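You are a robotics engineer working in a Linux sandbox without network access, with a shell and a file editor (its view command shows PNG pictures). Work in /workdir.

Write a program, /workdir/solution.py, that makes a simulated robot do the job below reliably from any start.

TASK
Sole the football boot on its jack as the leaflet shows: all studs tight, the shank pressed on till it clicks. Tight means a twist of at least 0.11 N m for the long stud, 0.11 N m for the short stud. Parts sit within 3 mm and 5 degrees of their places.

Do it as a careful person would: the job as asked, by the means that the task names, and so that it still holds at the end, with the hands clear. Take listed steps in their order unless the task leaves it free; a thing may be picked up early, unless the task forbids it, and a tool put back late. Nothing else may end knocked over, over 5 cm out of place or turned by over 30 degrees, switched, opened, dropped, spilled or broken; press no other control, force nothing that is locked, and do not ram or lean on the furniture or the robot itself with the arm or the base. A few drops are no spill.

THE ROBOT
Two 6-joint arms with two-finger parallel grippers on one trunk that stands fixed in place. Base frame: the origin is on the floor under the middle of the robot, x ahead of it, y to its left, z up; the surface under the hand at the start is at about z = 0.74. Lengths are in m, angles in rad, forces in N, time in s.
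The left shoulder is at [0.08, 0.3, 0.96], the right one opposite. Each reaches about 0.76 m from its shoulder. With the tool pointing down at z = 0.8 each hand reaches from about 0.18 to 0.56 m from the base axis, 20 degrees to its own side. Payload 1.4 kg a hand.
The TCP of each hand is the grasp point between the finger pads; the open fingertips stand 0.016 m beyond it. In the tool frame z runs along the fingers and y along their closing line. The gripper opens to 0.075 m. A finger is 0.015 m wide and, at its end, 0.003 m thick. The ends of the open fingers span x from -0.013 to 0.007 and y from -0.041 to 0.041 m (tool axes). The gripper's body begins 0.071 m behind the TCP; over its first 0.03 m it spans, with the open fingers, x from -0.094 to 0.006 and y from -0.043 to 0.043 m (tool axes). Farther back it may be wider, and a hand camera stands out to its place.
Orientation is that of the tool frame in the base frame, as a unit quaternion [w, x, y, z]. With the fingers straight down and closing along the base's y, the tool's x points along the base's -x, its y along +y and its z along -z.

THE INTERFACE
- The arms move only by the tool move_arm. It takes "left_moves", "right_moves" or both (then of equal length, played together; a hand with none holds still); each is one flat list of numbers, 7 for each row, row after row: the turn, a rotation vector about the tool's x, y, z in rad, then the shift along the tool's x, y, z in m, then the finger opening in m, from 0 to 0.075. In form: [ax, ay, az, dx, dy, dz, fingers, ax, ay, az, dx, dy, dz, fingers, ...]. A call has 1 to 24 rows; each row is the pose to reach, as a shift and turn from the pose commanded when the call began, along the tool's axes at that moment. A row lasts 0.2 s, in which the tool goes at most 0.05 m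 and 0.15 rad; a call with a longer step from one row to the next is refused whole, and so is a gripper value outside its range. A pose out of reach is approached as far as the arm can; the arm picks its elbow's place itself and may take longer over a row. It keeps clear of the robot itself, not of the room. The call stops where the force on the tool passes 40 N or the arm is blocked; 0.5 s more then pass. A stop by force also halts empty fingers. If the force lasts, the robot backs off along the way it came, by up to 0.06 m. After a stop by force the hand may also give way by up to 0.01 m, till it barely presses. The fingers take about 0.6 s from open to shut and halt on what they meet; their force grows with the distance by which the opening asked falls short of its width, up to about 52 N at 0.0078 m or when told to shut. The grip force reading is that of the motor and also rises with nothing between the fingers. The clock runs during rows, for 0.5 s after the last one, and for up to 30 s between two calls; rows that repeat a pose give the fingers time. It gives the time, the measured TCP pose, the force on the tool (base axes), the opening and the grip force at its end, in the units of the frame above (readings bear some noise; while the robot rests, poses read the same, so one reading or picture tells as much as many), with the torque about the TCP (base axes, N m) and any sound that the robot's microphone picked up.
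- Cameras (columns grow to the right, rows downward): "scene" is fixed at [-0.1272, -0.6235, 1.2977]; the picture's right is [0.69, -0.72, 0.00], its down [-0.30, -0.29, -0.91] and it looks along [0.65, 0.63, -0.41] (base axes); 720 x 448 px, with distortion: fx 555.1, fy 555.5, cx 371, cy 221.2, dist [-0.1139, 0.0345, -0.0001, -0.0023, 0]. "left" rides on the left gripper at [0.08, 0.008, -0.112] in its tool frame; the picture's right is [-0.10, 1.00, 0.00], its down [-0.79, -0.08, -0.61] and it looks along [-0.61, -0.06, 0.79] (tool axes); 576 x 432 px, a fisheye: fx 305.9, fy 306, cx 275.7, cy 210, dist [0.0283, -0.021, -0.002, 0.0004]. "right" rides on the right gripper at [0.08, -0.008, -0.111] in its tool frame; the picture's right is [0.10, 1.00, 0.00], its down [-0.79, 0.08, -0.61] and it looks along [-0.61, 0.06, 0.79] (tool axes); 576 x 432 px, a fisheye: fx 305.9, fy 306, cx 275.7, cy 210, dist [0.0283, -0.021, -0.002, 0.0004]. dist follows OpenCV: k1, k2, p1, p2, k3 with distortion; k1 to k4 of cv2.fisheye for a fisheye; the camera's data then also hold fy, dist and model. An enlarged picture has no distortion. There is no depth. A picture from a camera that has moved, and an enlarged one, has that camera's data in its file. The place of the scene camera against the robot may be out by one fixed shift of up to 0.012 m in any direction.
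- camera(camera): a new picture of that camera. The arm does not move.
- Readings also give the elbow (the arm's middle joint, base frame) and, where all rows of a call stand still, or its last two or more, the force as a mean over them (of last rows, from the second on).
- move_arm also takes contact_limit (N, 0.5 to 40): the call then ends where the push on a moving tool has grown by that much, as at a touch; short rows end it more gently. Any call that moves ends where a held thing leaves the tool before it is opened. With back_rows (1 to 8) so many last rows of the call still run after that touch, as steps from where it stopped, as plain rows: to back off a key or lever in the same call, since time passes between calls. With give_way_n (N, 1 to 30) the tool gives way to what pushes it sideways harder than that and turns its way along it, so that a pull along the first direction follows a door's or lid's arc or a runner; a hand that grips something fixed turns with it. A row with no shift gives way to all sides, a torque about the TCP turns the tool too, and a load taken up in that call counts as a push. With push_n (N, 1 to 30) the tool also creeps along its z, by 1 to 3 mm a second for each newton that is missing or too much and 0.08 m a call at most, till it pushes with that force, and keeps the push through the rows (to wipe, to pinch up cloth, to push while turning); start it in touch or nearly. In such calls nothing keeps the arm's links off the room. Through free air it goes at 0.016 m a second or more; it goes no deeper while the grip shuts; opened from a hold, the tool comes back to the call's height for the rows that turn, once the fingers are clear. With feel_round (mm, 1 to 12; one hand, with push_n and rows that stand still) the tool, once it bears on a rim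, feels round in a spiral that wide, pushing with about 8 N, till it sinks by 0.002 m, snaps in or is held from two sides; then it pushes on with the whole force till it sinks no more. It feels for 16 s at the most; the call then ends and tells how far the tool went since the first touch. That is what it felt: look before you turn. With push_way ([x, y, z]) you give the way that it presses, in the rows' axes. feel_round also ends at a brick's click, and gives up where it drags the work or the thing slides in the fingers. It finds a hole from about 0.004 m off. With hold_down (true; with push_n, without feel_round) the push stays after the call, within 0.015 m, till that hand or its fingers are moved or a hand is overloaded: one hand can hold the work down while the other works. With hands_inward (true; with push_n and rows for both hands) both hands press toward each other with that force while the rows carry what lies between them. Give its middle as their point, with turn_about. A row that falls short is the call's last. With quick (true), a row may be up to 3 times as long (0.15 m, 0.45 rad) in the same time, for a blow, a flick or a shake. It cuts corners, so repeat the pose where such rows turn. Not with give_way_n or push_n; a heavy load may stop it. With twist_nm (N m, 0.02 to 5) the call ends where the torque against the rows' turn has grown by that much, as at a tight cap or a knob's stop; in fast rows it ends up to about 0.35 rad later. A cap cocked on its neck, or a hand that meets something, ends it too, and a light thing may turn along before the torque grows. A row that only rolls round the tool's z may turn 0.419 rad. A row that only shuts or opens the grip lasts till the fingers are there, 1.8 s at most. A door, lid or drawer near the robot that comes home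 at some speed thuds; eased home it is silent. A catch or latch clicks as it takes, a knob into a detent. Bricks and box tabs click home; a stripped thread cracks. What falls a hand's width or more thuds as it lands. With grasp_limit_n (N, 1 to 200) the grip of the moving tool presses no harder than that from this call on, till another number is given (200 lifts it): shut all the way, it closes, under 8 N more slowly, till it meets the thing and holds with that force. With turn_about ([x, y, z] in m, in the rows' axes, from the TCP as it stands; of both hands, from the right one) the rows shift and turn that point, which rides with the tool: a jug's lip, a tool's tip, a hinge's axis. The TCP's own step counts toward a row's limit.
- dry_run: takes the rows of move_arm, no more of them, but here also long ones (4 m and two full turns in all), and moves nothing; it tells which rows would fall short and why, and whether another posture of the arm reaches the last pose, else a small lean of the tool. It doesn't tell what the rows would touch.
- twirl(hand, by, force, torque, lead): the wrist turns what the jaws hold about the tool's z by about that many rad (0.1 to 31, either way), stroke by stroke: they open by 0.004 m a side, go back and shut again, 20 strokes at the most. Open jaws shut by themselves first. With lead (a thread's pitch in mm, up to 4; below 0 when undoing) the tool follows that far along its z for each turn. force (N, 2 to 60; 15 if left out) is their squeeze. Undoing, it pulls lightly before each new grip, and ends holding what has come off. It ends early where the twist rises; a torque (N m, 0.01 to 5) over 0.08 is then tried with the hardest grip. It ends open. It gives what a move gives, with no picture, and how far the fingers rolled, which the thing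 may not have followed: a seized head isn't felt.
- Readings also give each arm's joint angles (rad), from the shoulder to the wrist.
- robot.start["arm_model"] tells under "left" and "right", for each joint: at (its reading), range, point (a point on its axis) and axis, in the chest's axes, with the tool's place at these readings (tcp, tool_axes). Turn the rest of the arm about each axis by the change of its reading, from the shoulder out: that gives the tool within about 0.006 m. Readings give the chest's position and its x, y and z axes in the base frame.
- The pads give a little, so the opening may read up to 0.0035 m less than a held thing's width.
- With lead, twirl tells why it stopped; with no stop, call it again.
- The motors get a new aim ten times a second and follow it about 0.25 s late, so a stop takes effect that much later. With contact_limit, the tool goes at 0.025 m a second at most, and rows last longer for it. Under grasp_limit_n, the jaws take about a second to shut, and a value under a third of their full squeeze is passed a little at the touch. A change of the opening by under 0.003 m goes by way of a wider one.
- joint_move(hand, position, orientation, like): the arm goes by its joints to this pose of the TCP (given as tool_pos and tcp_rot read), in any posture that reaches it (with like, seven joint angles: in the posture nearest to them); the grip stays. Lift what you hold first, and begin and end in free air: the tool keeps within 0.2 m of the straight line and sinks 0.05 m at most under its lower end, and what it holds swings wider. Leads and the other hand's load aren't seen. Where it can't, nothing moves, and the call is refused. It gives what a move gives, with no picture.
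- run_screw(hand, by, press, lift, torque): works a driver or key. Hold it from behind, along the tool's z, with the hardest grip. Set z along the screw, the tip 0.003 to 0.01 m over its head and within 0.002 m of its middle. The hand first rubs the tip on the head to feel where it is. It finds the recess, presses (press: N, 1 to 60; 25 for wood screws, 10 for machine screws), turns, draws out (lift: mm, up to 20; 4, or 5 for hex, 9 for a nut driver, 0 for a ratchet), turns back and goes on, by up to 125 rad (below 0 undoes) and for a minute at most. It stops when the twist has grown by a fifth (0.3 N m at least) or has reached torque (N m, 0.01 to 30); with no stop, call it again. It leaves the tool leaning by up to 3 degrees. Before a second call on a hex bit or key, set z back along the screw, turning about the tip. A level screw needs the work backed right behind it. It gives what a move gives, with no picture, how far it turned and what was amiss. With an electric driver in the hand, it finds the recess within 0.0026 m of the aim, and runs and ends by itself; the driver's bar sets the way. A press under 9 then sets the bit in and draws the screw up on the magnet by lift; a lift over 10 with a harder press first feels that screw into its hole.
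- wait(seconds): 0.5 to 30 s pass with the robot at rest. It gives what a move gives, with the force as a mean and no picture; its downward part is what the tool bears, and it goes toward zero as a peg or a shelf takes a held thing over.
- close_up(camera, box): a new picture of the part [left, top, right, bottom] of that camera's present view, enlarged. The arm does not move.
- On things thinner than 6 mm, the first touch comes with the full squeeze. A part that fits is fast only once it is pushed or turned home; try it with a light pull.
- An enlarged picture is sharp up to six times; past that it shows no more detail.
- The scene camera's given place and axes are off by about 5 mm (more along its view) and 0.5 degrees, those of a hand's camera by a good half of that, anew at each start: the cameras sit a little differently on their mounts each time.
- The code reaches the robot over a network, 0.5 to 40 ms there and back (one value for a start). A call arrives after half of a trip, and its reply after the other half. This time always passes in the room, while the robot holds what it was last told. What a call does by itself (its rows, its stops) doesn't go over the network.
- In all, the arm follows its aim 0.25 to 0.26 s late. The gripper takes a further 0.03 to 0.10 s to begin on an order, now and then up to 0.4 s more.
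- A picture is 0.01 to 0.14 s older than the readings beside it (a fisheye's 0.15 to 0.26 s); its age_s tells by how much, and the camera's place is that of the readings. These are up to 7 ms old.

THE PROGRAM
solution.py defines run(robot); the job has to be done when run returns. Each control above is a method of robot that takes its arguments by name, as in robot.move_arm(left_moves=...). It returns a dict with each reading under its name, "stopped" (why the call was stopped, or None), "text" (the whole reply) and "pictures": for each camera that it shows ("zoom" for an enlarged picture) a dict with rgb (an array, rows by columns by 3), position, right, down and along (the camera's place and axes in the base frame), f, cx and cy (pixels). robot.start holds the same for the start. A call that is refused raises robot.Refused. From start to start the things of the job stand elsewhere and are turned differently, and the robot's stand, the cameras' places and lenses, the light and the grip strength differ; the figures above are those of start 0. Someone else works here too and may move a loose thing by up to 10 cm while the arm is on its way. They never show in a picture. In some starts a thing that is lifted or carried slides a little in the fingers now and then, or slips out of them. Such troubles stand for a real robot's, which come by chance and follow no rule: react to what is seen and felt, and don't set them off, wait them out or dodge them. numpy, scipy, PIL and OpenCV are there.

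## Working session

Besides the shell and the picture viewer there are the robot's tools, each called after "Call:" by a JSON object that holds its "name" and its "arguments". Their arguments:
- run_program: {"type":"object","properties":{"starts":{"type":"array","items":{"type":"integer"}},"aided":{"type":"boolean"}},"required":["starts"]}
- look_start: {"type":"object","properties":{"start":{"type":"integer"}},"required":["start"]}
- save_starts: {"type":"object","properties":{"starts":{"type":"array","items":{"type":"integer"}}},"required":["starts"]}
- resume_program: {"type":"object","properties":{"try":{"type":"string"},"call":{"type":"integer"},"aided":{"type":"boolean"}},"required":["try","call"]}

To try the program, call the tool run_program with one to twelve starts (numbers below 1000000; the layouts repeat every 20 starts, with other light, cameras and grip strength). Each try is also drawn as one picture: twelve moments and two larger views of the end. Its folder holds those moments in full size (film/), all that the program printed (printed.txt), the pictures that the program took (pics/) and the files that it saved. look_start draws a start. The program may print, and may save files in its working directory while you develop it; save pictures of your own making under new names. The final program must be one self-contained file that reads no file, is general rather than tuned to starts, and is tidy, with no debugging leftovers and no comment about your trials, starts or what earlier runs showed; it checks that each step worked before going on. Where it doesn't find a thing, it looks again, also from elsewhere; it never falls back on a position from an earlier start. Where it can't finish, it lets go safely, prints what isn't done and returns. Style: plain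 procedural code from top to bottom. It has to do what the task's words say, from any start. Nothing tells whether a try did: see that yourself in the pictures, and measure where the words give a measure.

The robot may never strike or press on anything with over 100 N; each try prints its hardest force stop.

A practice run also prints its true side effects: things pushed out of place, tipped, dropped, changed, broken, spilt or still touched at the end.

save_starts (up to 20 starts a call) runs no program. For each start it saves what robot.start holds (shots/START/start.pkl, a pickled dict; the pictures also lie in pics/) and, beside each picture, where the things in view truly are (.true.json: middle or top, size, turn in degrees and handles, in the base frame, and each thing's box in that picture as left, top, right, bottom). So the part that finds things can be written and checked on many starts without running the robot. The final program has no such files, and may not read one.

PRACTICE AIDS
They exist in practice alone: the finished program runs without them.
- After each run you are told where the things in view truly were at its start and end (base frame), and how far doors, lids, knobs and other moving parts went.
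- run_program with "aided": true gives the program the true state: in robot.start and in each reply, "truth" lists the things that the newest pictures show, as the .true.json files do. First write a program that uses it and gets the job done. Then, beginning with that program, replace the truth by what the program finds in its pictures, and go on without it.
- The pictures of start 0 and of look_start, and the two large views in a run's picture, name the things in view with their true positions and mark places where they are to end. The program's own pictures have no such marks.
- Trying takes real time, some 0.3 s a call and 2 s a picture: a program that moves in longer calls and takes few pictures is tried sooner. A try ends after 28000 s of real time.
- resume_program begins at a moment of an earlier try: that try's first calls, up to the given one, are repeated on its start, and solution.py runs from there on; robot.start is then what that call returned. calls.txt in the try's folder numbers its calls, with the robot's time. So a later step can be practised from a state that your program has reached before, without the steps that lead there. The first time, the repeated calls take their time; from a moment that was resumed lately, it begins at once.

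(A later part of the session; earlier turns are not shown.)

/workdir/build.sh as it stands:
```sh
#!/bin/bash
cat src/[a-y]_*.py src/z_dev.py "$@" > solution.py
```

Call:
{"name": "run_program", "arguments": {"starts": [87,52,66,63]}}

```text
start 87: the program ran to its end; ended at 400 s after 247 calls; force stops 0; side effects: none; picture: runs/038_start87/film.png
truly, at the start (base frame, m): sole plate middle [0.554, 0.419, 0.761], turned 7.0 degrees; long stud middle [0.445, -0.18, 0.76], turned -118.0 degrees; long stud middle [0.466, -0.248, 0.76], turned -118.0 degrees; short stud middle [0.468, -0.136, 0.758], turned -118.0 degrees; short stud middle [0.422, -0.224, 0.758], turned -118.0 degrees; short stud middle [0.513, -0.159, 0.758], turned -118.0 degrees; short stud middle [0.489, -0.204, 0.758], turned -118.0 degrees; shank middle [0.599, -0.195, 0.744], turned -96.0 degrees; stud holder middle [0.467, -0.192, 0.747], turned -118.0 degrees; plate rest middle [0.551, 0.421, 0.747], turned 7.0 degrees; football boot middle [0.538, 0.087, 0.833], turned -90.0 degrees; leaflet middle [0.792, -0.142, 0.873], turned -96.0 degrees
truly, at the end (base frame, m): sole plate middle [0.537, 0.087, 0.909], turned -91.0 degrees; long stud middle [0.444, -0.179, 0.76], turned -119.0 degrees; long stud middle [0.561, 0.185, 0.915], turned -135.0 degrees; short stud middle [0.468, -0.136, 0.758], turned -119.0 degrees; short stud middle [0.42, -0.223, 0.758], turned -118.0 degrees; short stud middle [0.512, -0.16, 0.758], turned -119.0 degrees; short stud middle [0.488, -0.203, 0.758], turned -119.0 degrees; shank middle [0.545, 0.117, 0.913], turned -91.0 degrees; stud holder middle [0.466, -0.191, 0.747], turned -119.0 degrees; plate rest middle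 [0.551, 0.421, 0.747], turned 7.0 degrees; football boot middle [0.537, 0.087, 0.833], turned -91.0 degrees
180, 0, 35), (180, 10, 30)]
   miss [  7.3  -2.9 -27.3 -19.6   4.5  -2.4]
   miss [-4.1  1.1 -8.7  3.5 13.8 -1.8]
   miss [-0.1 -0.3 -4.  -1.3 -2.9  1. ]
   miss [ 0.6  0.2 -0.4  1.1  4.9  3.5]
  down [0.2 0.9 1.3 3.5 5.3 2.1]
  on closing [-0.9 -1.2  0.2] [-0.44  0.36 -0.01] 0.0688
== checkpoint shankleft call 210 t 351.8 real 784
  shank [ 4.4 -1.4 41.4] yaw -0.0 tilt [ 0.6 -0.2] 0.95 in hand [-0.1  1.1  1.9] [-0.1   0.01  0.11]
   miss [  1.    4.6 -31.1 -10.4   3.2   0.8]
  shank [-4.5  2.1 11.5] yaw -0.1 tilt [-0.1  0.9] 0.95 in hand [-0.2  1.1  1.9] [-0.14 -0.23 -0.31]
   miss [ -2.3  -4.4  -1.3   0.3 -14.5  -2.4]
  shank [-2.   0.4 13.7] yaw -0.3 tilt [-0.2 -0.1] 0.93 in hand [-0.2  1.1  1.9] [-0.   -0.27 -0.41]
   miss [-0.5 -2.  -3.4  3.1  0.5  4.1]
  shank [ 1.3 -1.  10.9] yaw 1.2 tilt [ 0.8 -0.6] 0.88 in hand [-0.1  0.5  2.3] [0.46 0.69 0.97]
   miss [ 0.4  1.3 -0.2  1.3  2.7  1.7]
  shank [-0.9 -0.4 10.5] yaw 3.6 tilt [ 2.5 -2.3] 0.86 in hand [-0.1  0.4  2.5] [2.44 2.17 3.15]
   miss [  0.4  -0.7   0.  -16.6   6.7 -24.3]
  shank [ 0.3  0.3 10.1] yaw 0.3 tilt [0.1 0.6] 0.91 in hand [0. 1. 2.] [-0.31  0.12  0.51]
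   miss [  0.2   0.4  -0.1 -11.2   3.2 -12.6]
== checkpoint pegs call 223 t 369.6 real 821
l t=373.8 err [-0.4  1.9  4.2] lag [  0  -5  27 -32 -10  -2] F [2.7, -1.4, 5.4] T [0.14, 0.19, 0.12] w 0.0688 59.8 heard: snap
  pressed 2 True
l t=374.7 err [-0.7  2.2  2.3] lag [  0  -1  12 -19 -11  -3] F [-0.1, -1.0, 1.7] T [0.27, 0.19, 0.12] w 0.0688 59.8
l t=375.7 err [-0.3  3.7  0. ] lag [  3   2  -2  -5 -11  -2] F [4.9, -2.6, 1.0] T [0.21, 0.14, 0.18] w 0.0688 60.3
l t=376.6 err [-0.9  2.  -3.3] lag [  0  -1 -10   3 -11  -2] F [-0.3, 0.7, -1.4] T [0.12, 0.04, 0.08] w 0.0688 59.8
l t=377.5 err [-0.5  1.5 -3.5] lag [ -1   1 -15  11 -10  -2] F [4.7, -1.3, 1.6] T [0.01, 0.01, -0.01] w 0.0688 60.1 heard: pop
popped after 2 False
l t=378.6 err [-0.4  2.3 -4.2] lag [  1   0 -16  11  -9  -1] F [-0.4, 0.3, -0.6] T [0.01, -0.01, 0.03] w 0.0688 59.7
   miss [  0.9   1.4 -15.8   8.4   8.1  11.8]
   miss [ -0.   -0.6   2.1   4.7 -10.9  -5.5]
   miss [ 0.1  0.3 -0.2 -1.5  1.1  0.6]
l t=390.8 err [-0.   0.7  3.3] lag [  2  -1  16 -17   0  -5] F [3.3, -1.8, 1.7] T [-0.01, 0.04, 0.01] w 0.0159 0.0 heard: snap
  pressed 1 True
  pegs [np.float64(1.0), np.float64(1.0), np.float64(0.0), np.float64(0.0), np.float64(0.0)]
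== checkpoint doneshank call 245 t 394.1 real 865
The plate lies on the boot, all studs are tight, and the shank has clicked on.
real time 870

start 52: the program ran to its end; ended at 437 s after 280 calls; force stops 0; side effects: none; picture: runs/038_start52/film.png
truly, at the start (base frame, m): sole plate middle [0.645, 0.351, 0.761], turned -23.0 degrees; long stud middle [0.345, -0.089, 0.76], turned -98.0 degrees; long stud middle [0.388, -0.145, 0.76], turned -98.0 degrees; short stud middle [0.352, -0.04, 0.758], turned -98.0 degrees; short stud middle [0.339, -0.139, 0.758], turned -98.0 degrees; short stud middle [0.401, -0.046, 0.758], turned -98.0 degrees; short stud middle [0.395, -0.096, 0.758], turned -98.0 degrees; shank middle [0.567, -0.17, 0.744], turned -83.0 degrees; football boot middle [0.538, 0.087, 0.833], turned -90.0 degrees; stud holder middle [0.37, -0.093, 0.747], turned -98.0 degrees; plate rest middle [0.643, 0.355, 0.747], turned -23.0 degrees; leaflet middle [0.764, -0.298, 0.873], turned -90.0 degrees
truly, at the end (base frame, m): sole plate middle [0.537, 0.087, 0.909], turned -90.0 degrees; long stud middle [0.344, -0.089, 0.76], turned -98.0 degrees; long stud middle [0.56, 0.185, 0.915], turned -66.0 degrees; short stud middle [0.351, -0.039, 0.758], turned -98.0 degrees; short stud middle [0.337, -0.138, 0.758], turned -98.0 degrees; short stud middle [0.401, -0.047, 0.758], turned -98.0 degrees; short stud middle [0.393, -0.096, 0.758], turned -98.0 degrees; shank middle [0.544, 0.117, 0.913], turned -90.0 degrees; football boot middle [0.537, 0.087, 0.833], turned -91.0 degrees; stud holder middle [0.369, -0.093, 0.747], turned -98.0 degrees; plate rest middle [0.643, 0.355, 0.747], turned -23.0 degrees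; leaflet middle [0.764, -0.298, 0.873], turned -90.0 degrees
w -0.2 tilt [-0.1  0.5] 0.95 in hand [-0.2 -1.3  0.5] [ 0.52 -0.09 -0.08]
   miss [-0.4  0.   5.1  1.  -8.5  4.1]
  shank [-0.7 -0.1 12.2] yaw 0.1 tilt [-0.  -0.2] 0.93 in hand [-0.2 -1.2  0.4] [ 0.59 -0.11 -0.14]
   miss [ 0.3 -0.8 -1.8  0.9  2.3 -2.4]
  shank [ 0.3  0.3 11.9] yaw -0.1 tilt [-0.3 -0.3] 0.92 in hand [-0.2 -1.2  0.4] [ 0.59 -0.24 -0.34]
   miss [-0.1  0.3 -1.6  3.5  5.3 -1.5]
  shank [-1.   0.3 10.6] yaw 0.0 tilt [0.2 0.2] 0.92 in hand [-0.2 -1.3  0.5] [ 0.43 -0.1  -0.11]
   miss [-0.4 -0.9 -0.2 -3.9 -1.  -0.2]
== checkpoint pegs call 252 t 402.9 real 902
l t=405.8 err [-0.8 -0.4  2.8] lag [-1  5  3 -7  2 -1] F [2.9, -2.0, 3.6] T [0.04, 0.33, 0.04] w 0.0688 57.9 heard: snap
  pressed 1 True
l t=406.8 err [-0.6 -0.3  6.5] lag [ -1   4  19 -23   0  -3] F [4.1, -2.7, 5.6] T [0.07, 0.18, 0.02] w 0.0688 58.1
l t=407.7 err [-0.8 -0.3  3.8] lag [  0   5   6 -10   2  -1] F [1.4, -1.2, 2.2] T [0.03, 0.06, 0.03] w 0.0688 58.0
l t=408.6 err [-0.9 -0.2  1. ] lag [ 0  5 -5  1  2 -1] F [0.6, -0.2, 0.8] T [0.02, 0.01, 0.03] w 0.0688 58.4
l t=409.6 err [-1.1 -0.2 -2. ] lag [ -1   3 -12   8   0  -3] F [-0.7, 0.8, -2.8] T [-0.06, -0.11, 0.0] w 0.0688 58.4
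l t=410.5 err [-0.9 -0.  -4.4] lag [  0   0 -16  13   1  -3] F [0.3, -0.3, -3.0] T [-0.08, -0.23, 0.03] w 0.0688 57.9
l t=411.5 err [-1.3 -0.9 -7.7] lag [ -2  -5 -20  17   2  -5] F [-1.8, 2.0, -4.5] T [-0.19, -0.28, 0.0] w 0.0688 57.8
l t=412.4 err [ -1.1  -1.3 -10.4] lag [ -2 -10 -21  20   4  -4] F [-1.3, 1.1, -4.8] T [-0.2, -0.3, 0.01] w 0.0688 57.9
l t=413.4 err [ -1.2  -1.5 -13.2] lag [ -2 -14 -23  22   5  -5] F [-2.5, 1.1, -5.8] T [-0.28, -0.3, -0.07] w 0.0688 58.1
l t=414.3 err [ -1.6  -1.6 -16.1] lag [ -2 -17 -30  27   7  -5] F [-2.6, 1.4, -6.5] T [-0.3, -0.36, -0.01] w 0.0688 58.5
l t=415.3 err [-0.4 -1.7 -8.4] lag [ -2 -15  -5   6   4  -6] F [0.8, -0.2, -1.5] T [-0.04, -0.03, 0.01] w 0.0688 57.8 heard: pop
popped after 8 False
l t=417.2 err [-0.9 -0.9 -1.4] lag [-1 -4  4 -7  4 -5] F [1.5, -1.1, 1.2] T [0.03, 0.05, -0.01] w 0.0688 58.0
   miss [ -1.1  -0.7 -13.3   0.7 -10.    0.5]
   miss [ -0.3  -0.1  -1.8 -10.8   2.9   7.3]
l t=427.9 err [ 0.7 -0.3 11.1] lag [ -1  12  20 -18  -3   4] F [0.6, -1.2, 5.3] T [0.06, 0.11, -0.01] w 0.0157 0.1 heard: snap
  pressed 2 True
  pegs [np.float64(1.0), np.float64(1.0), np.float64(0.0), np.float64(0.0), np.float64(0.0)]
== checkpoint doneshank call 278 t 430.8 real 953
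The plate lies on the boot, all studs are tight, and the shank has clicked on.
real time 958

start 66: the program ran to its end; ended at 423 s after 266 calls; force stops 0; side effects: none; picture: runs/038_start66/film.png
truly, at the start (base frame, m): sole plate middle [0.586, 0.422, 0.761], turned -8.0 degrees; long stud middle [0.451, -0.153, 0.76], turned -118.0 degrees; long stud middle [0.472, -0.221, 0.76], turned -118.0 degrees; short stud middle [0.474, -0.109, 0.758], turned -118.0 degrees; short stud middle [0.428, -0.197, 0.758], turned -118.0 degrees; short stud middle [0.519, -0.132, 0.758], turned -118.0 degrees; short stud middle [0.496, -0.176, 0.758], turned -118.0 degrees; shank middle [0.601, -0.221, 0.744], turned -83.0 degrees; stud holder middle [0.473, -0.165, 0.747], turned -118.0 degrees; football boot middle [0.538, 0.087, 0.833], turned -90.0 degrees; plate rest middle [0.583, 0.426, 0.747], turned -8.0 degrees; leaflet middle [0.812, -0.175, 0.873], turned -86.0 degrees
truly, at the end (base frame, m): sole plate middle [0.537, 0.087, 0.909], turned -91.0 degrees; long stud middle [0.561, 0.185, 0.915], turned -89.0 degrees; long stud middle [0.472, -0.221, 0.76], turned -117.0 degrees; short stud middle [0.473, -0.11, 0.758], turned -117.0 degrees; short stud middle [0.427, -0.199, 0.758], turned -117.0 degrees; short stud middle [0.517, -0.132, 0.758], turned -117.0 degrees; short stud middle [0.495, -0.177, 0.758], turned -117.0 degrees; shank middle [0.545, 0.117, 0.913], turned -91.0 degrees; stud holder middle [0.472, -0.165, 0.747], turned -117.0 degrees; football boot middle [0.537, 0.087, 0.833], turned -91.0 degrees; plate rest middle [0.583, 0.426, 0.747], turned -8.0 degrees
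.8  3.8 14.5  6.4]
   miss [ 1.2  0.7  1.1  5.2 -6.7  3.4]
   miss [-0.6 -0.8 -0.3  0.9  3.7  8.6]
   miss [ 0.6 -0.2  1.1  3.8 -6.3  3.8]
  down [-0.5 -0.2 -0.6  3.8 -6.3  3.8]
  on closing [0.2 0.3 0.1] [ 0.26  0.39 -0.45] 0.0687
== checkpoint shankright call 212 t 347.1 real 802
 spot [380. 120. 748.] yaw -75.0 tilt [0. 0.] 0.8588768059628024
 locate shank_outline [387.4 118.2 746.5] yaw 109.9 tilt [-0.6 -1.2] 0.89 0.97 0.0022055179179566254
 shank left [387.4 118.2 746.5] yaw 109.9 tilt [-0.6 -1.2] [(-90, 0, 30), (180, 0, 30), (180, 0, 35), (180, 0, 42)]
   miss [  4.4  -6.3 -27.4 -20.   -3.4   4.5]
   miss [-3.9  4.5 -7.1 -2.3 24.5  5.5]
   miss [ 0.4 -0.1 -3.4 -1.7 -9.7 -8. ]
   miss [ 0.6 -1.3 -1.   7.6  2.5  8.8]
   miss [ 0.6  0.  -0.8 -0.7 -4.8  3.3]
  down [ 0.4  1.2  0.7  1.7 -1.9 -0.2]
  on closing [-1.   0.8  0.2] [-0.04  0.15 -0.68] 0.0687
== checkpoint shankleft call 237 t 387.4 real 859
  shank [ 3.6  0.6 42.8] yaw -0.3 tilt [ 0.8 -1.1] 0.96 in hand [-0.1 -0.1  1.1] [ 0.44  0.12 -0.34]
   miss [ -0.3   3.9 -32.4 -13.9  18.7   4.5]
  shank [-0.1 -0.4  9. ] yaw -0.6 tilt [-0.3  0.9] 0.91 in hand [-0.1 -0.3  1.2] [ 0.56  0.08 -0.37]
   miss [  0.1  -0.2   1.3   5.  -17.4   9.8]
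== checkpoint pegs call 242 t 393.1 real 872
l t=397.3 err [-0.6 -0.9  5.3] lag [ -2   2  19 -21   2   0] F [1.7, -1.6, 2.6] T [0.31, 0.25, 0.15] w 0.0687 58.2 heard: snap
  pressed 2 True
l t=398.3 err [-0.7 -1.1  3.4] lag [ -1   2  10 -11   4   1] F [1.1, -0.8, 1.2] T [0.21, 0.16, 0.1] w 0.0687 58.0
l t=399.2 err [-0.6 -0.9  0.5] lag [-2  1  0 -2  2  0] F [-1.1, 0.0, -0.3] T [0.18, 0.02, 0.06] w 0.0687 58.0
l t=400.2 err [-0.8 -1.1 -2.3] lag [ -2   1 -11   9   1  -1] F [-3.9, 1.3, -3.4] T [0.22, -0.07, 0.12] w 0.0687 58.1
l t=401.1 err [-0.7 -1.4 -0.7] lag [-3  0 -3  2  1 -1] F [-2.6, 1.2, -2.2] T [-0.03, -0.03, -0.04] w 0.0687 57.7 heard: pop
popped after 2 False
l t=402.2 err [-0.6 -1.  -0.7] lag [-2  1 -4  3  2  0] F [-2.0, 0.6, -1.1] T [-0.03, -0.05, -0.01] w 0.0687 58.1
   miss [ -0.9  -0.7 -16.6   8.1  -9.9   5. ]
   miss [-1.9 -4.3  2.4 -3.2 -4.  -5. ]
   miss [ 0.5  0.5  1.3 -3.6 -1.2  0.3]
l t=414.4 err [0.4 1.2 4. ] lag [  2   0  17 -17   0   5] F [3.1, -0.4, 3.8] T [0.0, 0.08, -0.02] w 0.016 0.1 heard: snap
  pressed 1 True
  pegs [np.float64(1.0), np.float64(1.0), np.float64(0.0), np.float64(0.0), np.float64(0.0)]
== checkpoint doneshank call 264 t 417.3 real 916
The plate lies on the boot, all studs are tight, and the shank has clicked on.
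real time 921

start 63: the program ran to its end; ended at 397 s after 246 calls; force stops 0; side effects: none; picture: runs/038_start63/film.png
truly, at the start (base frame, m): sole plate middle [0.421, 0.362, 0.761], turned -30.0 degrees; long stud middle [0.397, -0.163, 0.76], turned -87.0 degrees; long stud middle [0.45, -0.21, 0.76], turned -87.0 degrees; short stud middle [0.395, -0.113, 0.758], turned -87.0 degrees; short stud middle [0.4, -0.213, 0.758], turned -87.0 degrees; short stud middle [0.445, -0.11, 0.758], turned -87.0 degrees; short stud middle [0.447, -0.16, 0.758], turned -87.0 degrees; shank middle [0.525, -0.128, 0.744], turned -51.0 degrees; plate rest middle [0.42, 0.366, 0.747], turned -30.0 degrees; stud holder middle [0.422, -0.161, 0.747], turned -87.0 degrees; football boot middle [0.538, 0.087, 0.833], turned -90.0 degrees; leaflet middle [0.808, -0.155, 0.873], turned -92.0 degrees
truly, at the end (base frame, m): sole plate middle [0.537, 0.087, 0.909], turned -91.0 degrees; long stud middle [0.396, -0.162, 0.76], turned -88.0 degrees; long stud middle [0.561, 0.185, 0.915], turned -39.0 degrees; short stud middle [0.395, -0.112, 0.758], turned -88.0 degrees; short stud middle [0.398, -0.212, 0.758], turned -88.0 degrees; short stud middle [0.445, -0.111, 0.758], turned -88.0 degrees; short stud middle [0.446, -0.161, 0.758], turned -88.0 degrees; shank middle [0.546, 0.117, 0.913], turned -91.0 degrees; plate rest middle [0.42, 0.366, 0.747], turned -30.0 degrees; stud holder middle [0.421, -0.162, 0.747], turned -88.0 degrees; football boot middle [0.537, 0.087, 0.833], turned -91.0 degrees
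nd [-0.2 -0.8  0.8] [ 0.03 -0.07 -0.48]
   miss [ 0.4  1.1 -3.5 -0.3 -7.2  4. ]
  shank [-0.7 -0.6 11.9] yaw 0.0 tilt [0.  0.2] 0.93 in hand [-0.2 -0.9  0.9] [-0.1  -0.03 -0.35]
   miss [ 0.5 -0.7 -1.6 -0.8 -3.2 -0.8]
  shank [-0.1  0.2 10.2] yaw -0.0 tilt [-0.  0.] 0.92 in hand [-0.2 -0.8  0.9] [-0.04 -0.01 -0.36]
   miss [-0.2 -0.1  0.1  0.5 -0.1  0.5]
== checkpoint pegs call 214 t 358.0 real 800
l t=362.2 err [-0.7  1.9  3.5] lag [  3   0  15 -21   0  -1] F [1.1, -2.1, 2.0] T [0.28, 0.24, 0.09] w 0.0687 57.6 heard: snap
  pressed 2 True
l t=363.1 err [-0.8  1.9  1.5] lag [  3   0   7 -13   0  -1] F [1.2, -0.8, 2.0] T [0.2, 0.23, 0.05] w 0.0687 58.0
l t=364.0 err [-0.9  1.8 -1.3] lag [ 3 -2  0 -6  1 -1] F [-3.0, 0.6, -2.1] T [0.12, 0.05, 0.06] w 0.0687 58.1
l t=365.0 err [-1.   1.8 -4.3] lag [  3  -1 -13   6   1  -1] F [-3.0, 1.5, -3.4] T [0.12, -0.01, 0.06] w 0.0687 58.2
l t=365.9 err [-0.6  2.  -7.1] lag [  3  -9 -10   6  -2  -2] F [-1.7, 2.0, -3.6] T [0.02, -0.08, 0.01] w 0.0687 57.2
l t=366.8 err [ -0.2   1.7 -10. ] lag [  3 -14 -13  11  -1  -2] F [-1.9, 1.3, -4.8] T [-0.21, -0.21, -0.13] w 0.0687 57.9
l t=367.7 err [ -0.2   1.6 -12.8] lag [  3 -15 -21  20   2  -2] F [-3.3, 1.4, -6.3] T [-0.13, -0.2, -0.06] w 0.0687 58.2
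l t=368.7 err [  0.    1.5 -15.7] lag [  4 -24 -16  17   2  -3] F [-2.7, 2.7, -6.1] T [-0.32, -0.27, -0.17] w 0.0687 58.2
l t=369.6 err [ -0.1   1.6 -18.5] lag [  4 -27 -20  21   4  -3] F [-2.5, 1.6, -8.1] T [-0.19, -0.28, -0.06] w 0.0687 58.2
l t=370.5 err [ -0.2   1.3 -21. ] lag [  4 -35 -15  16   4  -4] F [-1.1, 1.2, -6.3] T [-0.27, -0.21, -0.07] w 0.0687 58.1
l t=371.4 err [ -1.1   1.7 -23.8] lag [  4 -32 -30  26   4  -6] F [-2.1, 1.7, -8.4] T [-0.12, -0.27, 0.01] w 0.0687 57.8
l t=372.5 err [ 0.8  1.2 -7.2] lag [  4 -13  -4   5   4  -3] F [6.3, -2.6, 2.9] T [-0.04, 0.0, -0.01] w 0.0687 57.7 heard: pop
popped after 9 False
l t=374.6 err [-0.4  1.4 -3.1] lag [ 4 -8  5 -8  4 -4] F [1.6, -1.5, -0.2] T [-0.03, 0.03, -0.02] w 0.0687 58.4
   miss [ -1.3   2.5 -17.5   8.6  16.2  -0.1]
   miss [ 2.   1.4  3.3 -7.9 -9.3  5.4]
   miss [-0.2  0.6 -1.1 -0.9  2.7 -0.9]
l t=388.1 err [-0.4 -0.1  6.8] lag [ -1   5  18 -20  -2   0] F [1.2, -1.4, 4.1] T [0.03, 0.03, -0.01] w 0.0159 0.1 heard: snap
  pressed 2 True
  pegs [np.float64(1.0), np.float64(1.0), np.float64(0.0), np.float64(0.0), np.float64(0.0)]
== checkpoint doneshank call 244 t 390.9 real 859
The plate lies on the boot, all studs are tight, and the shank has clicked on.
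real time 864
```

```bash
cd /workdir && for s in 87 52 66 63; do echo "--- $s"; grep "caught\|relayed\|SNAG\|twists\|pull\|   end\|turned\|stud \[" runs/038_start$s/printed.txt | cut -c1-220; done
```

```text
--- 87
  stud [ 0.9  0.8 -0.6] yaw 37.9 tilt [-0.2 -0.2] place None 0.0158
  pull [ 0.3 -1.5 26.6 -8.2  8.  -6.9]
caught False
relayed [511.6  53.5 950.7] [0.37 1.45 6.04] [512.2  52.2 949.3] [0.45 1.4  6.46] 0.0157
  stud [-2.  -0.4  5. ] yaw 12.0 tilt [-0.4  0.2] place [-0.9 -0.1  0.2] 0.0157
  turned [-0.4 -0.8  4.4] [ -0.36  -1.24 -65.94]
   end 41 [2.2 0.4 2.6 3.9 0.4 7. ] drift 0.0 elbow 1.127
   end -67 [ 2.1  2.1  1.8 -0.7 18.4 -2.6] drift 0.0 elbow 1.122
   end 41 [-0.3 -0.3 -0.1 -0.8 -6.1  2.6] drift 0.8 elbow 1.08
 SNAGGED
   end 38 [  0.5  -4.3  -2.    0.7 -16.7  -0.5] drift 0.0 elbow 1.127
   end -64 [ 1.1 -1.1 -3.1 -5.4 -3.  -8.2] drift 0.0 elbow 1.124
   end 38 [ 0.3 -0.3  0.9  1.2 -7.   0.8] drift 0.5 elbow 1.141
   end 38 [ 1.   0.3 -0.6  9.6 -3.7 -0.2] drift 0.4 elbow 1.15
   end 38 [-0.9  1.3  0.4 -7.8  4.2 -2.7] drift 0.4 elbow 1.148
   end 38 [ 0.1 -0.9  0.   2.6  1.  -2.1] drift 0.7 elbow 1.161
 SNAGGED
   end 35 [  1.2   1.6   0.3   3.9 -11.7   3. ] drift 0.0 elbow 1.183
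   end -61 [ 2.6  2.3 -1.4 -8.9  3.9  0.4] drift 0.0 elbow 1.182
   end 35 [ 0.6 -0.2  0.5 -1.5 -3.2  5.8] drift 0.2 elbow 1.201
 twists [0.07, 0.07, 0.07, 0.09, 0.08, 0.07, 0.06, 0.09, 0.05, 0.09, 0.02, 0.02, 0.0, 0.12, 0.06, 0.05, 0.07, 0.05, 0.07, 0.07, 0.52, 0.45] turned 2190 range 35 -61 48.1
--- 52
  stud [4.1 4.9 4.8] yaw 39.2 tilt [-1.5 -0.9] place [3.5 4.8 1.4] 0.0158
  pull [ -3.9  -3.6  20.7 -20.1  24.4   0.6]
  stud [1.6 0.8 4. ] yaw 38.6 tilt [-0.6 -0.5] place [0.4 0.2 1.4] 0.0158
  pull [  0.   -1.2  27.8 -10.6   7.5  -5.8]
caught False
relayed [508.6  40.  973. ] [-3.23 -5.18  5.47] [508.3  37.9 972.9] [-2.91 -5.14  5.71] 0.0154
  stud [-1.3 -0.5  5. ] yaw 10.2 tilt [-0.4  0.2] place [-0.8 -0.3 -0.1] 0.0154
  turned [-0.6 -0.9  4. ] [ -0.45  -0.69 -67.38]
   end 39 [-2.1 -1.6 -3.4 -1.1 20.8  6.9] drift 0.0 elbow 1.292
   end -69 [  2.8   8.5  -2.6   7.2 -21.4   5.2] drift 0.0 elbow 1.255
   end 39 [-2.2  0.1 -2.3  1.8 -2.6 -1.3] drift 2.2 elbow 1.264
 SNAGGED
   end 36 [ -5.7 -10.3  -2.1  -7.7  30.7  -1.3] drift 0.0 elbow 1.37
   end -66 [-1.5 -2.6 -2.8  3.9  6.7 -5.9] drift 0.0 elbow 1.328
   end 36 [-2.6 -3.5 -2.6 -1.8 12.6 -1.4] drift 1.0 elbow 1.339
   end -66 [ 0.4  0.4 -0.2 -2.5  2.8  1.4] drift 0.8 elbow 1.333
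   end 36 [ 2.  -1.5  1.3 -1.1 -1.6 -2.2] drift 1.4 elbow 1.346
   end 36 [-0.9  1.2 -1.7 -1.6  1.  -1.7] drift 1.7 elbow 1.319
   end 36 [-0.5 -0.1  1.4  0.8 -4.9  2.7] drift 1.5 elbow 1.332
   end 36 [ 0.5 -0.8  0.4  1.1  6.5  0. ] drift 0.9 elbow 1.349
 SNAGGED
   end 33 [ -3.9  -6.4  -0.7 -12.6  33.    2.3] drift 0.0 elbow 1.415
   end -63 [ 1.5  3.3 -0.8 -0.8  0.7 -0.5] drift 0.0 elbow 1.386
   end 33 [ 0.9 -0.5 -0.3 -7.4  4.1  4.9] drift 0.9 elbow 1.382
 twists [0.11, 0.03, 0.06, 0.07, 0.08, 0.07, 0.07, 0.08, 0.0, 0.09, 0.06, 0.1, 0.09, 0.08, 0.1, 0.05, 0.07, 0.03, 0.07, 0.05, 0.38, 0.23] turned 2190 range 33 -63 35.0
--- 66
  stud [ 1.1  1.4 -0.5] yaw 39.3 tilt [-0.4  0.1] place None 0.0156
  pull [-2.1 -0.9 29.  -8.  11.   2.8]
caught False
relayed [511.2  51.  950.6] [-0.36  1.    6.11] [510.7  48.4 950.8] [-0.39  0.84  6.23] 0.016
  stud [-1.1 -0.4 -0.7] yaw 11.5 tilt [0.2 0.1] place [2.6 0.3 0.9] 0.0156
  pull [ 1.3 -1.3 21.6 -4.4  5.9 -1.4]
  stud [2.8 0.5 5.6] yaw 11.9 tilt [-1.3  0.1] place [-2.4 -0.3  0.4] 0.0156
  pull [-3.4 -0.1 16.1  0.9 27.4  1.4]
  stud [-2.2 -0.8  5.4] yaw 11.6 tilt [-0.2  0.1] place [ 0.5 -0.1 -0.2] 0.0156
  turned [ 0.9 -1.2  3.9] [ -0.93  -2.24 -65.94]
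   end 41 [ -0.5  -3.3   2.2  21.1 -10.2   3.3] drift 0.0 elbow 1.155
   end -67 [-0.9 -2.   1.7 10.9 44.  -9.2] drift 0.0 elbow 1.164
   end 41 [ 1.1 -0.1  1.8  5.8 -6.9 -1.9] drift 0.2 elbow 1.148
 SNAGGED
   end 38 [  2.9   1.6   1.6  14.4 -52.9   4.7] drift 0.0 elbow 1.131
   end -64 [ 1.6  2.4 -1.9 -5.9  3.2 -8.5] drift 0.0 elbow 1.143
   end 38 [  2.1   0.3   0.3  -3.3 -12.4  -1.9] drift 0.6 elbow 1.192
   end 38 [ 1.8 -0.2  1.4  0.7 -5.5 -1.3] drift 0.1 elbow 1.21
   end 38 [-1.1  0.6 -1.1  0.1 -0.4  1.1] drift 0.4 elbow 1.187
   end 38 [ 0.1  0.6 -0.6 -6.   0.6  3.8] drift 0.4 elbow 1.203
 SNAGGED
   end 35 [  2.   -2.8   0.3  15.4 -48.7   3.7] drift 0.0 elbow 1.185
   end -61 [ 1.5 -1.4 -1.   3.9 -3.9 -4.4] drift 0.0 elbow 1.18
   end 35 [ 1.2  0.4  1.   0.5 -7.8  4.1] drift 0.2 elbow 1.241
 twists [0.09, 0.08, 0.05, 0.06, 0.07, 0.09, 0.1, 0.08, 0.06, 0.08, 0.05, 0.09, 0.06, 0.08, 0.09, 0.06, 0.06, -0.01, 0.07, 0.08, 0.46, 0.52] turned 2190 range 35 -61 58.0
--- 63
  stud [ 1.6  1.  -0.5] yaw 38.7 tilt [-0.1 -0.8] place None 0.016
  pull [ -1.9  -1.3  26.7 -12.1  18.6  -1.7]
caught False
relayed [514.2  55.5 950.3] [ 2.47 -0.04  6.28] [514.1  54.3 950.5] [ 2.65 -0.14  6.56] 0.0156
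  stud [-0.2 -0.3  4.9] yaw 11.9 tilt [-0.5  0.4] place [-0.5 -0.2  0.1] 0.0156
  turned [-0.3 -0.6  4.2] [ -0.07  -0.22 -66.34]
   end 41 [ 0.7 -1.6  1.   1.1  7.8 -3.7] drift 0.0 elbow 1.087
   end -67 [  3.4   0.5  -2.9  -4.1 -16.7  -3.9] drift 0.0 elbow 1.101
   end 41 [-0.1 -0.9  0.9 -0.8  1.8  1.2] drift 0.3 elbow 1.07
 SNAGGED
   end 38 [-2.1  2.7  1.5 14.2 16.3  6.1] drift 0.0 elbow 1.138
   end -64 [ 1.1  2.7 -2.8  5.  -2.  -2.4] drift 0.0 elbow 1.159
   end 38 [ 1.  -0.3  2.3 -2.6 -0.   4.8] drift 0.4 elbow 1.131
   end 38 [-0.5 -1.2  0.3  1.3 -2.9 -1. ] drift 1.0 elbow 1.11
   end 38 [-0.4  0.7 -1.2  1.6  3.1  2.2] drift 0.7 elbow 1.112
   end 38 [ 0.1  0.4  0.9 -1.7 -0.2 -1.3] drift 0.9 elbow 1.11
 SNAGGED
   end 35 [-3.4 -5.1  2.  -0.6 22.7  5. ] drift 0.0 elbow 1.213
   end -61 [ -0.7  -3.9  -0.7 -14.1  -0.9  -4. ] drift 0.0 elbow 1.203
   end 35 [-0.8 -0.6  1.7 -7.1  5.   2.1] drift 0.6 elbow 1.169
 twists [0.09, 0.11, 0.06, 0.06, 0.07, 0.04, 0.06, 0.04, 0.08, 0.05, 0.08, 0.03, 0.12, 0.09, 0.08, 0.07, 0.07, 0.05, 0.08, 0.02, 0.4, 0.29] turned 2190 range 35 -61 35.3
```

```bash
cd /workdir && ./build.sh && python -c "import solution"; cp -r src old/src_g
```

```text
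(no output)
```

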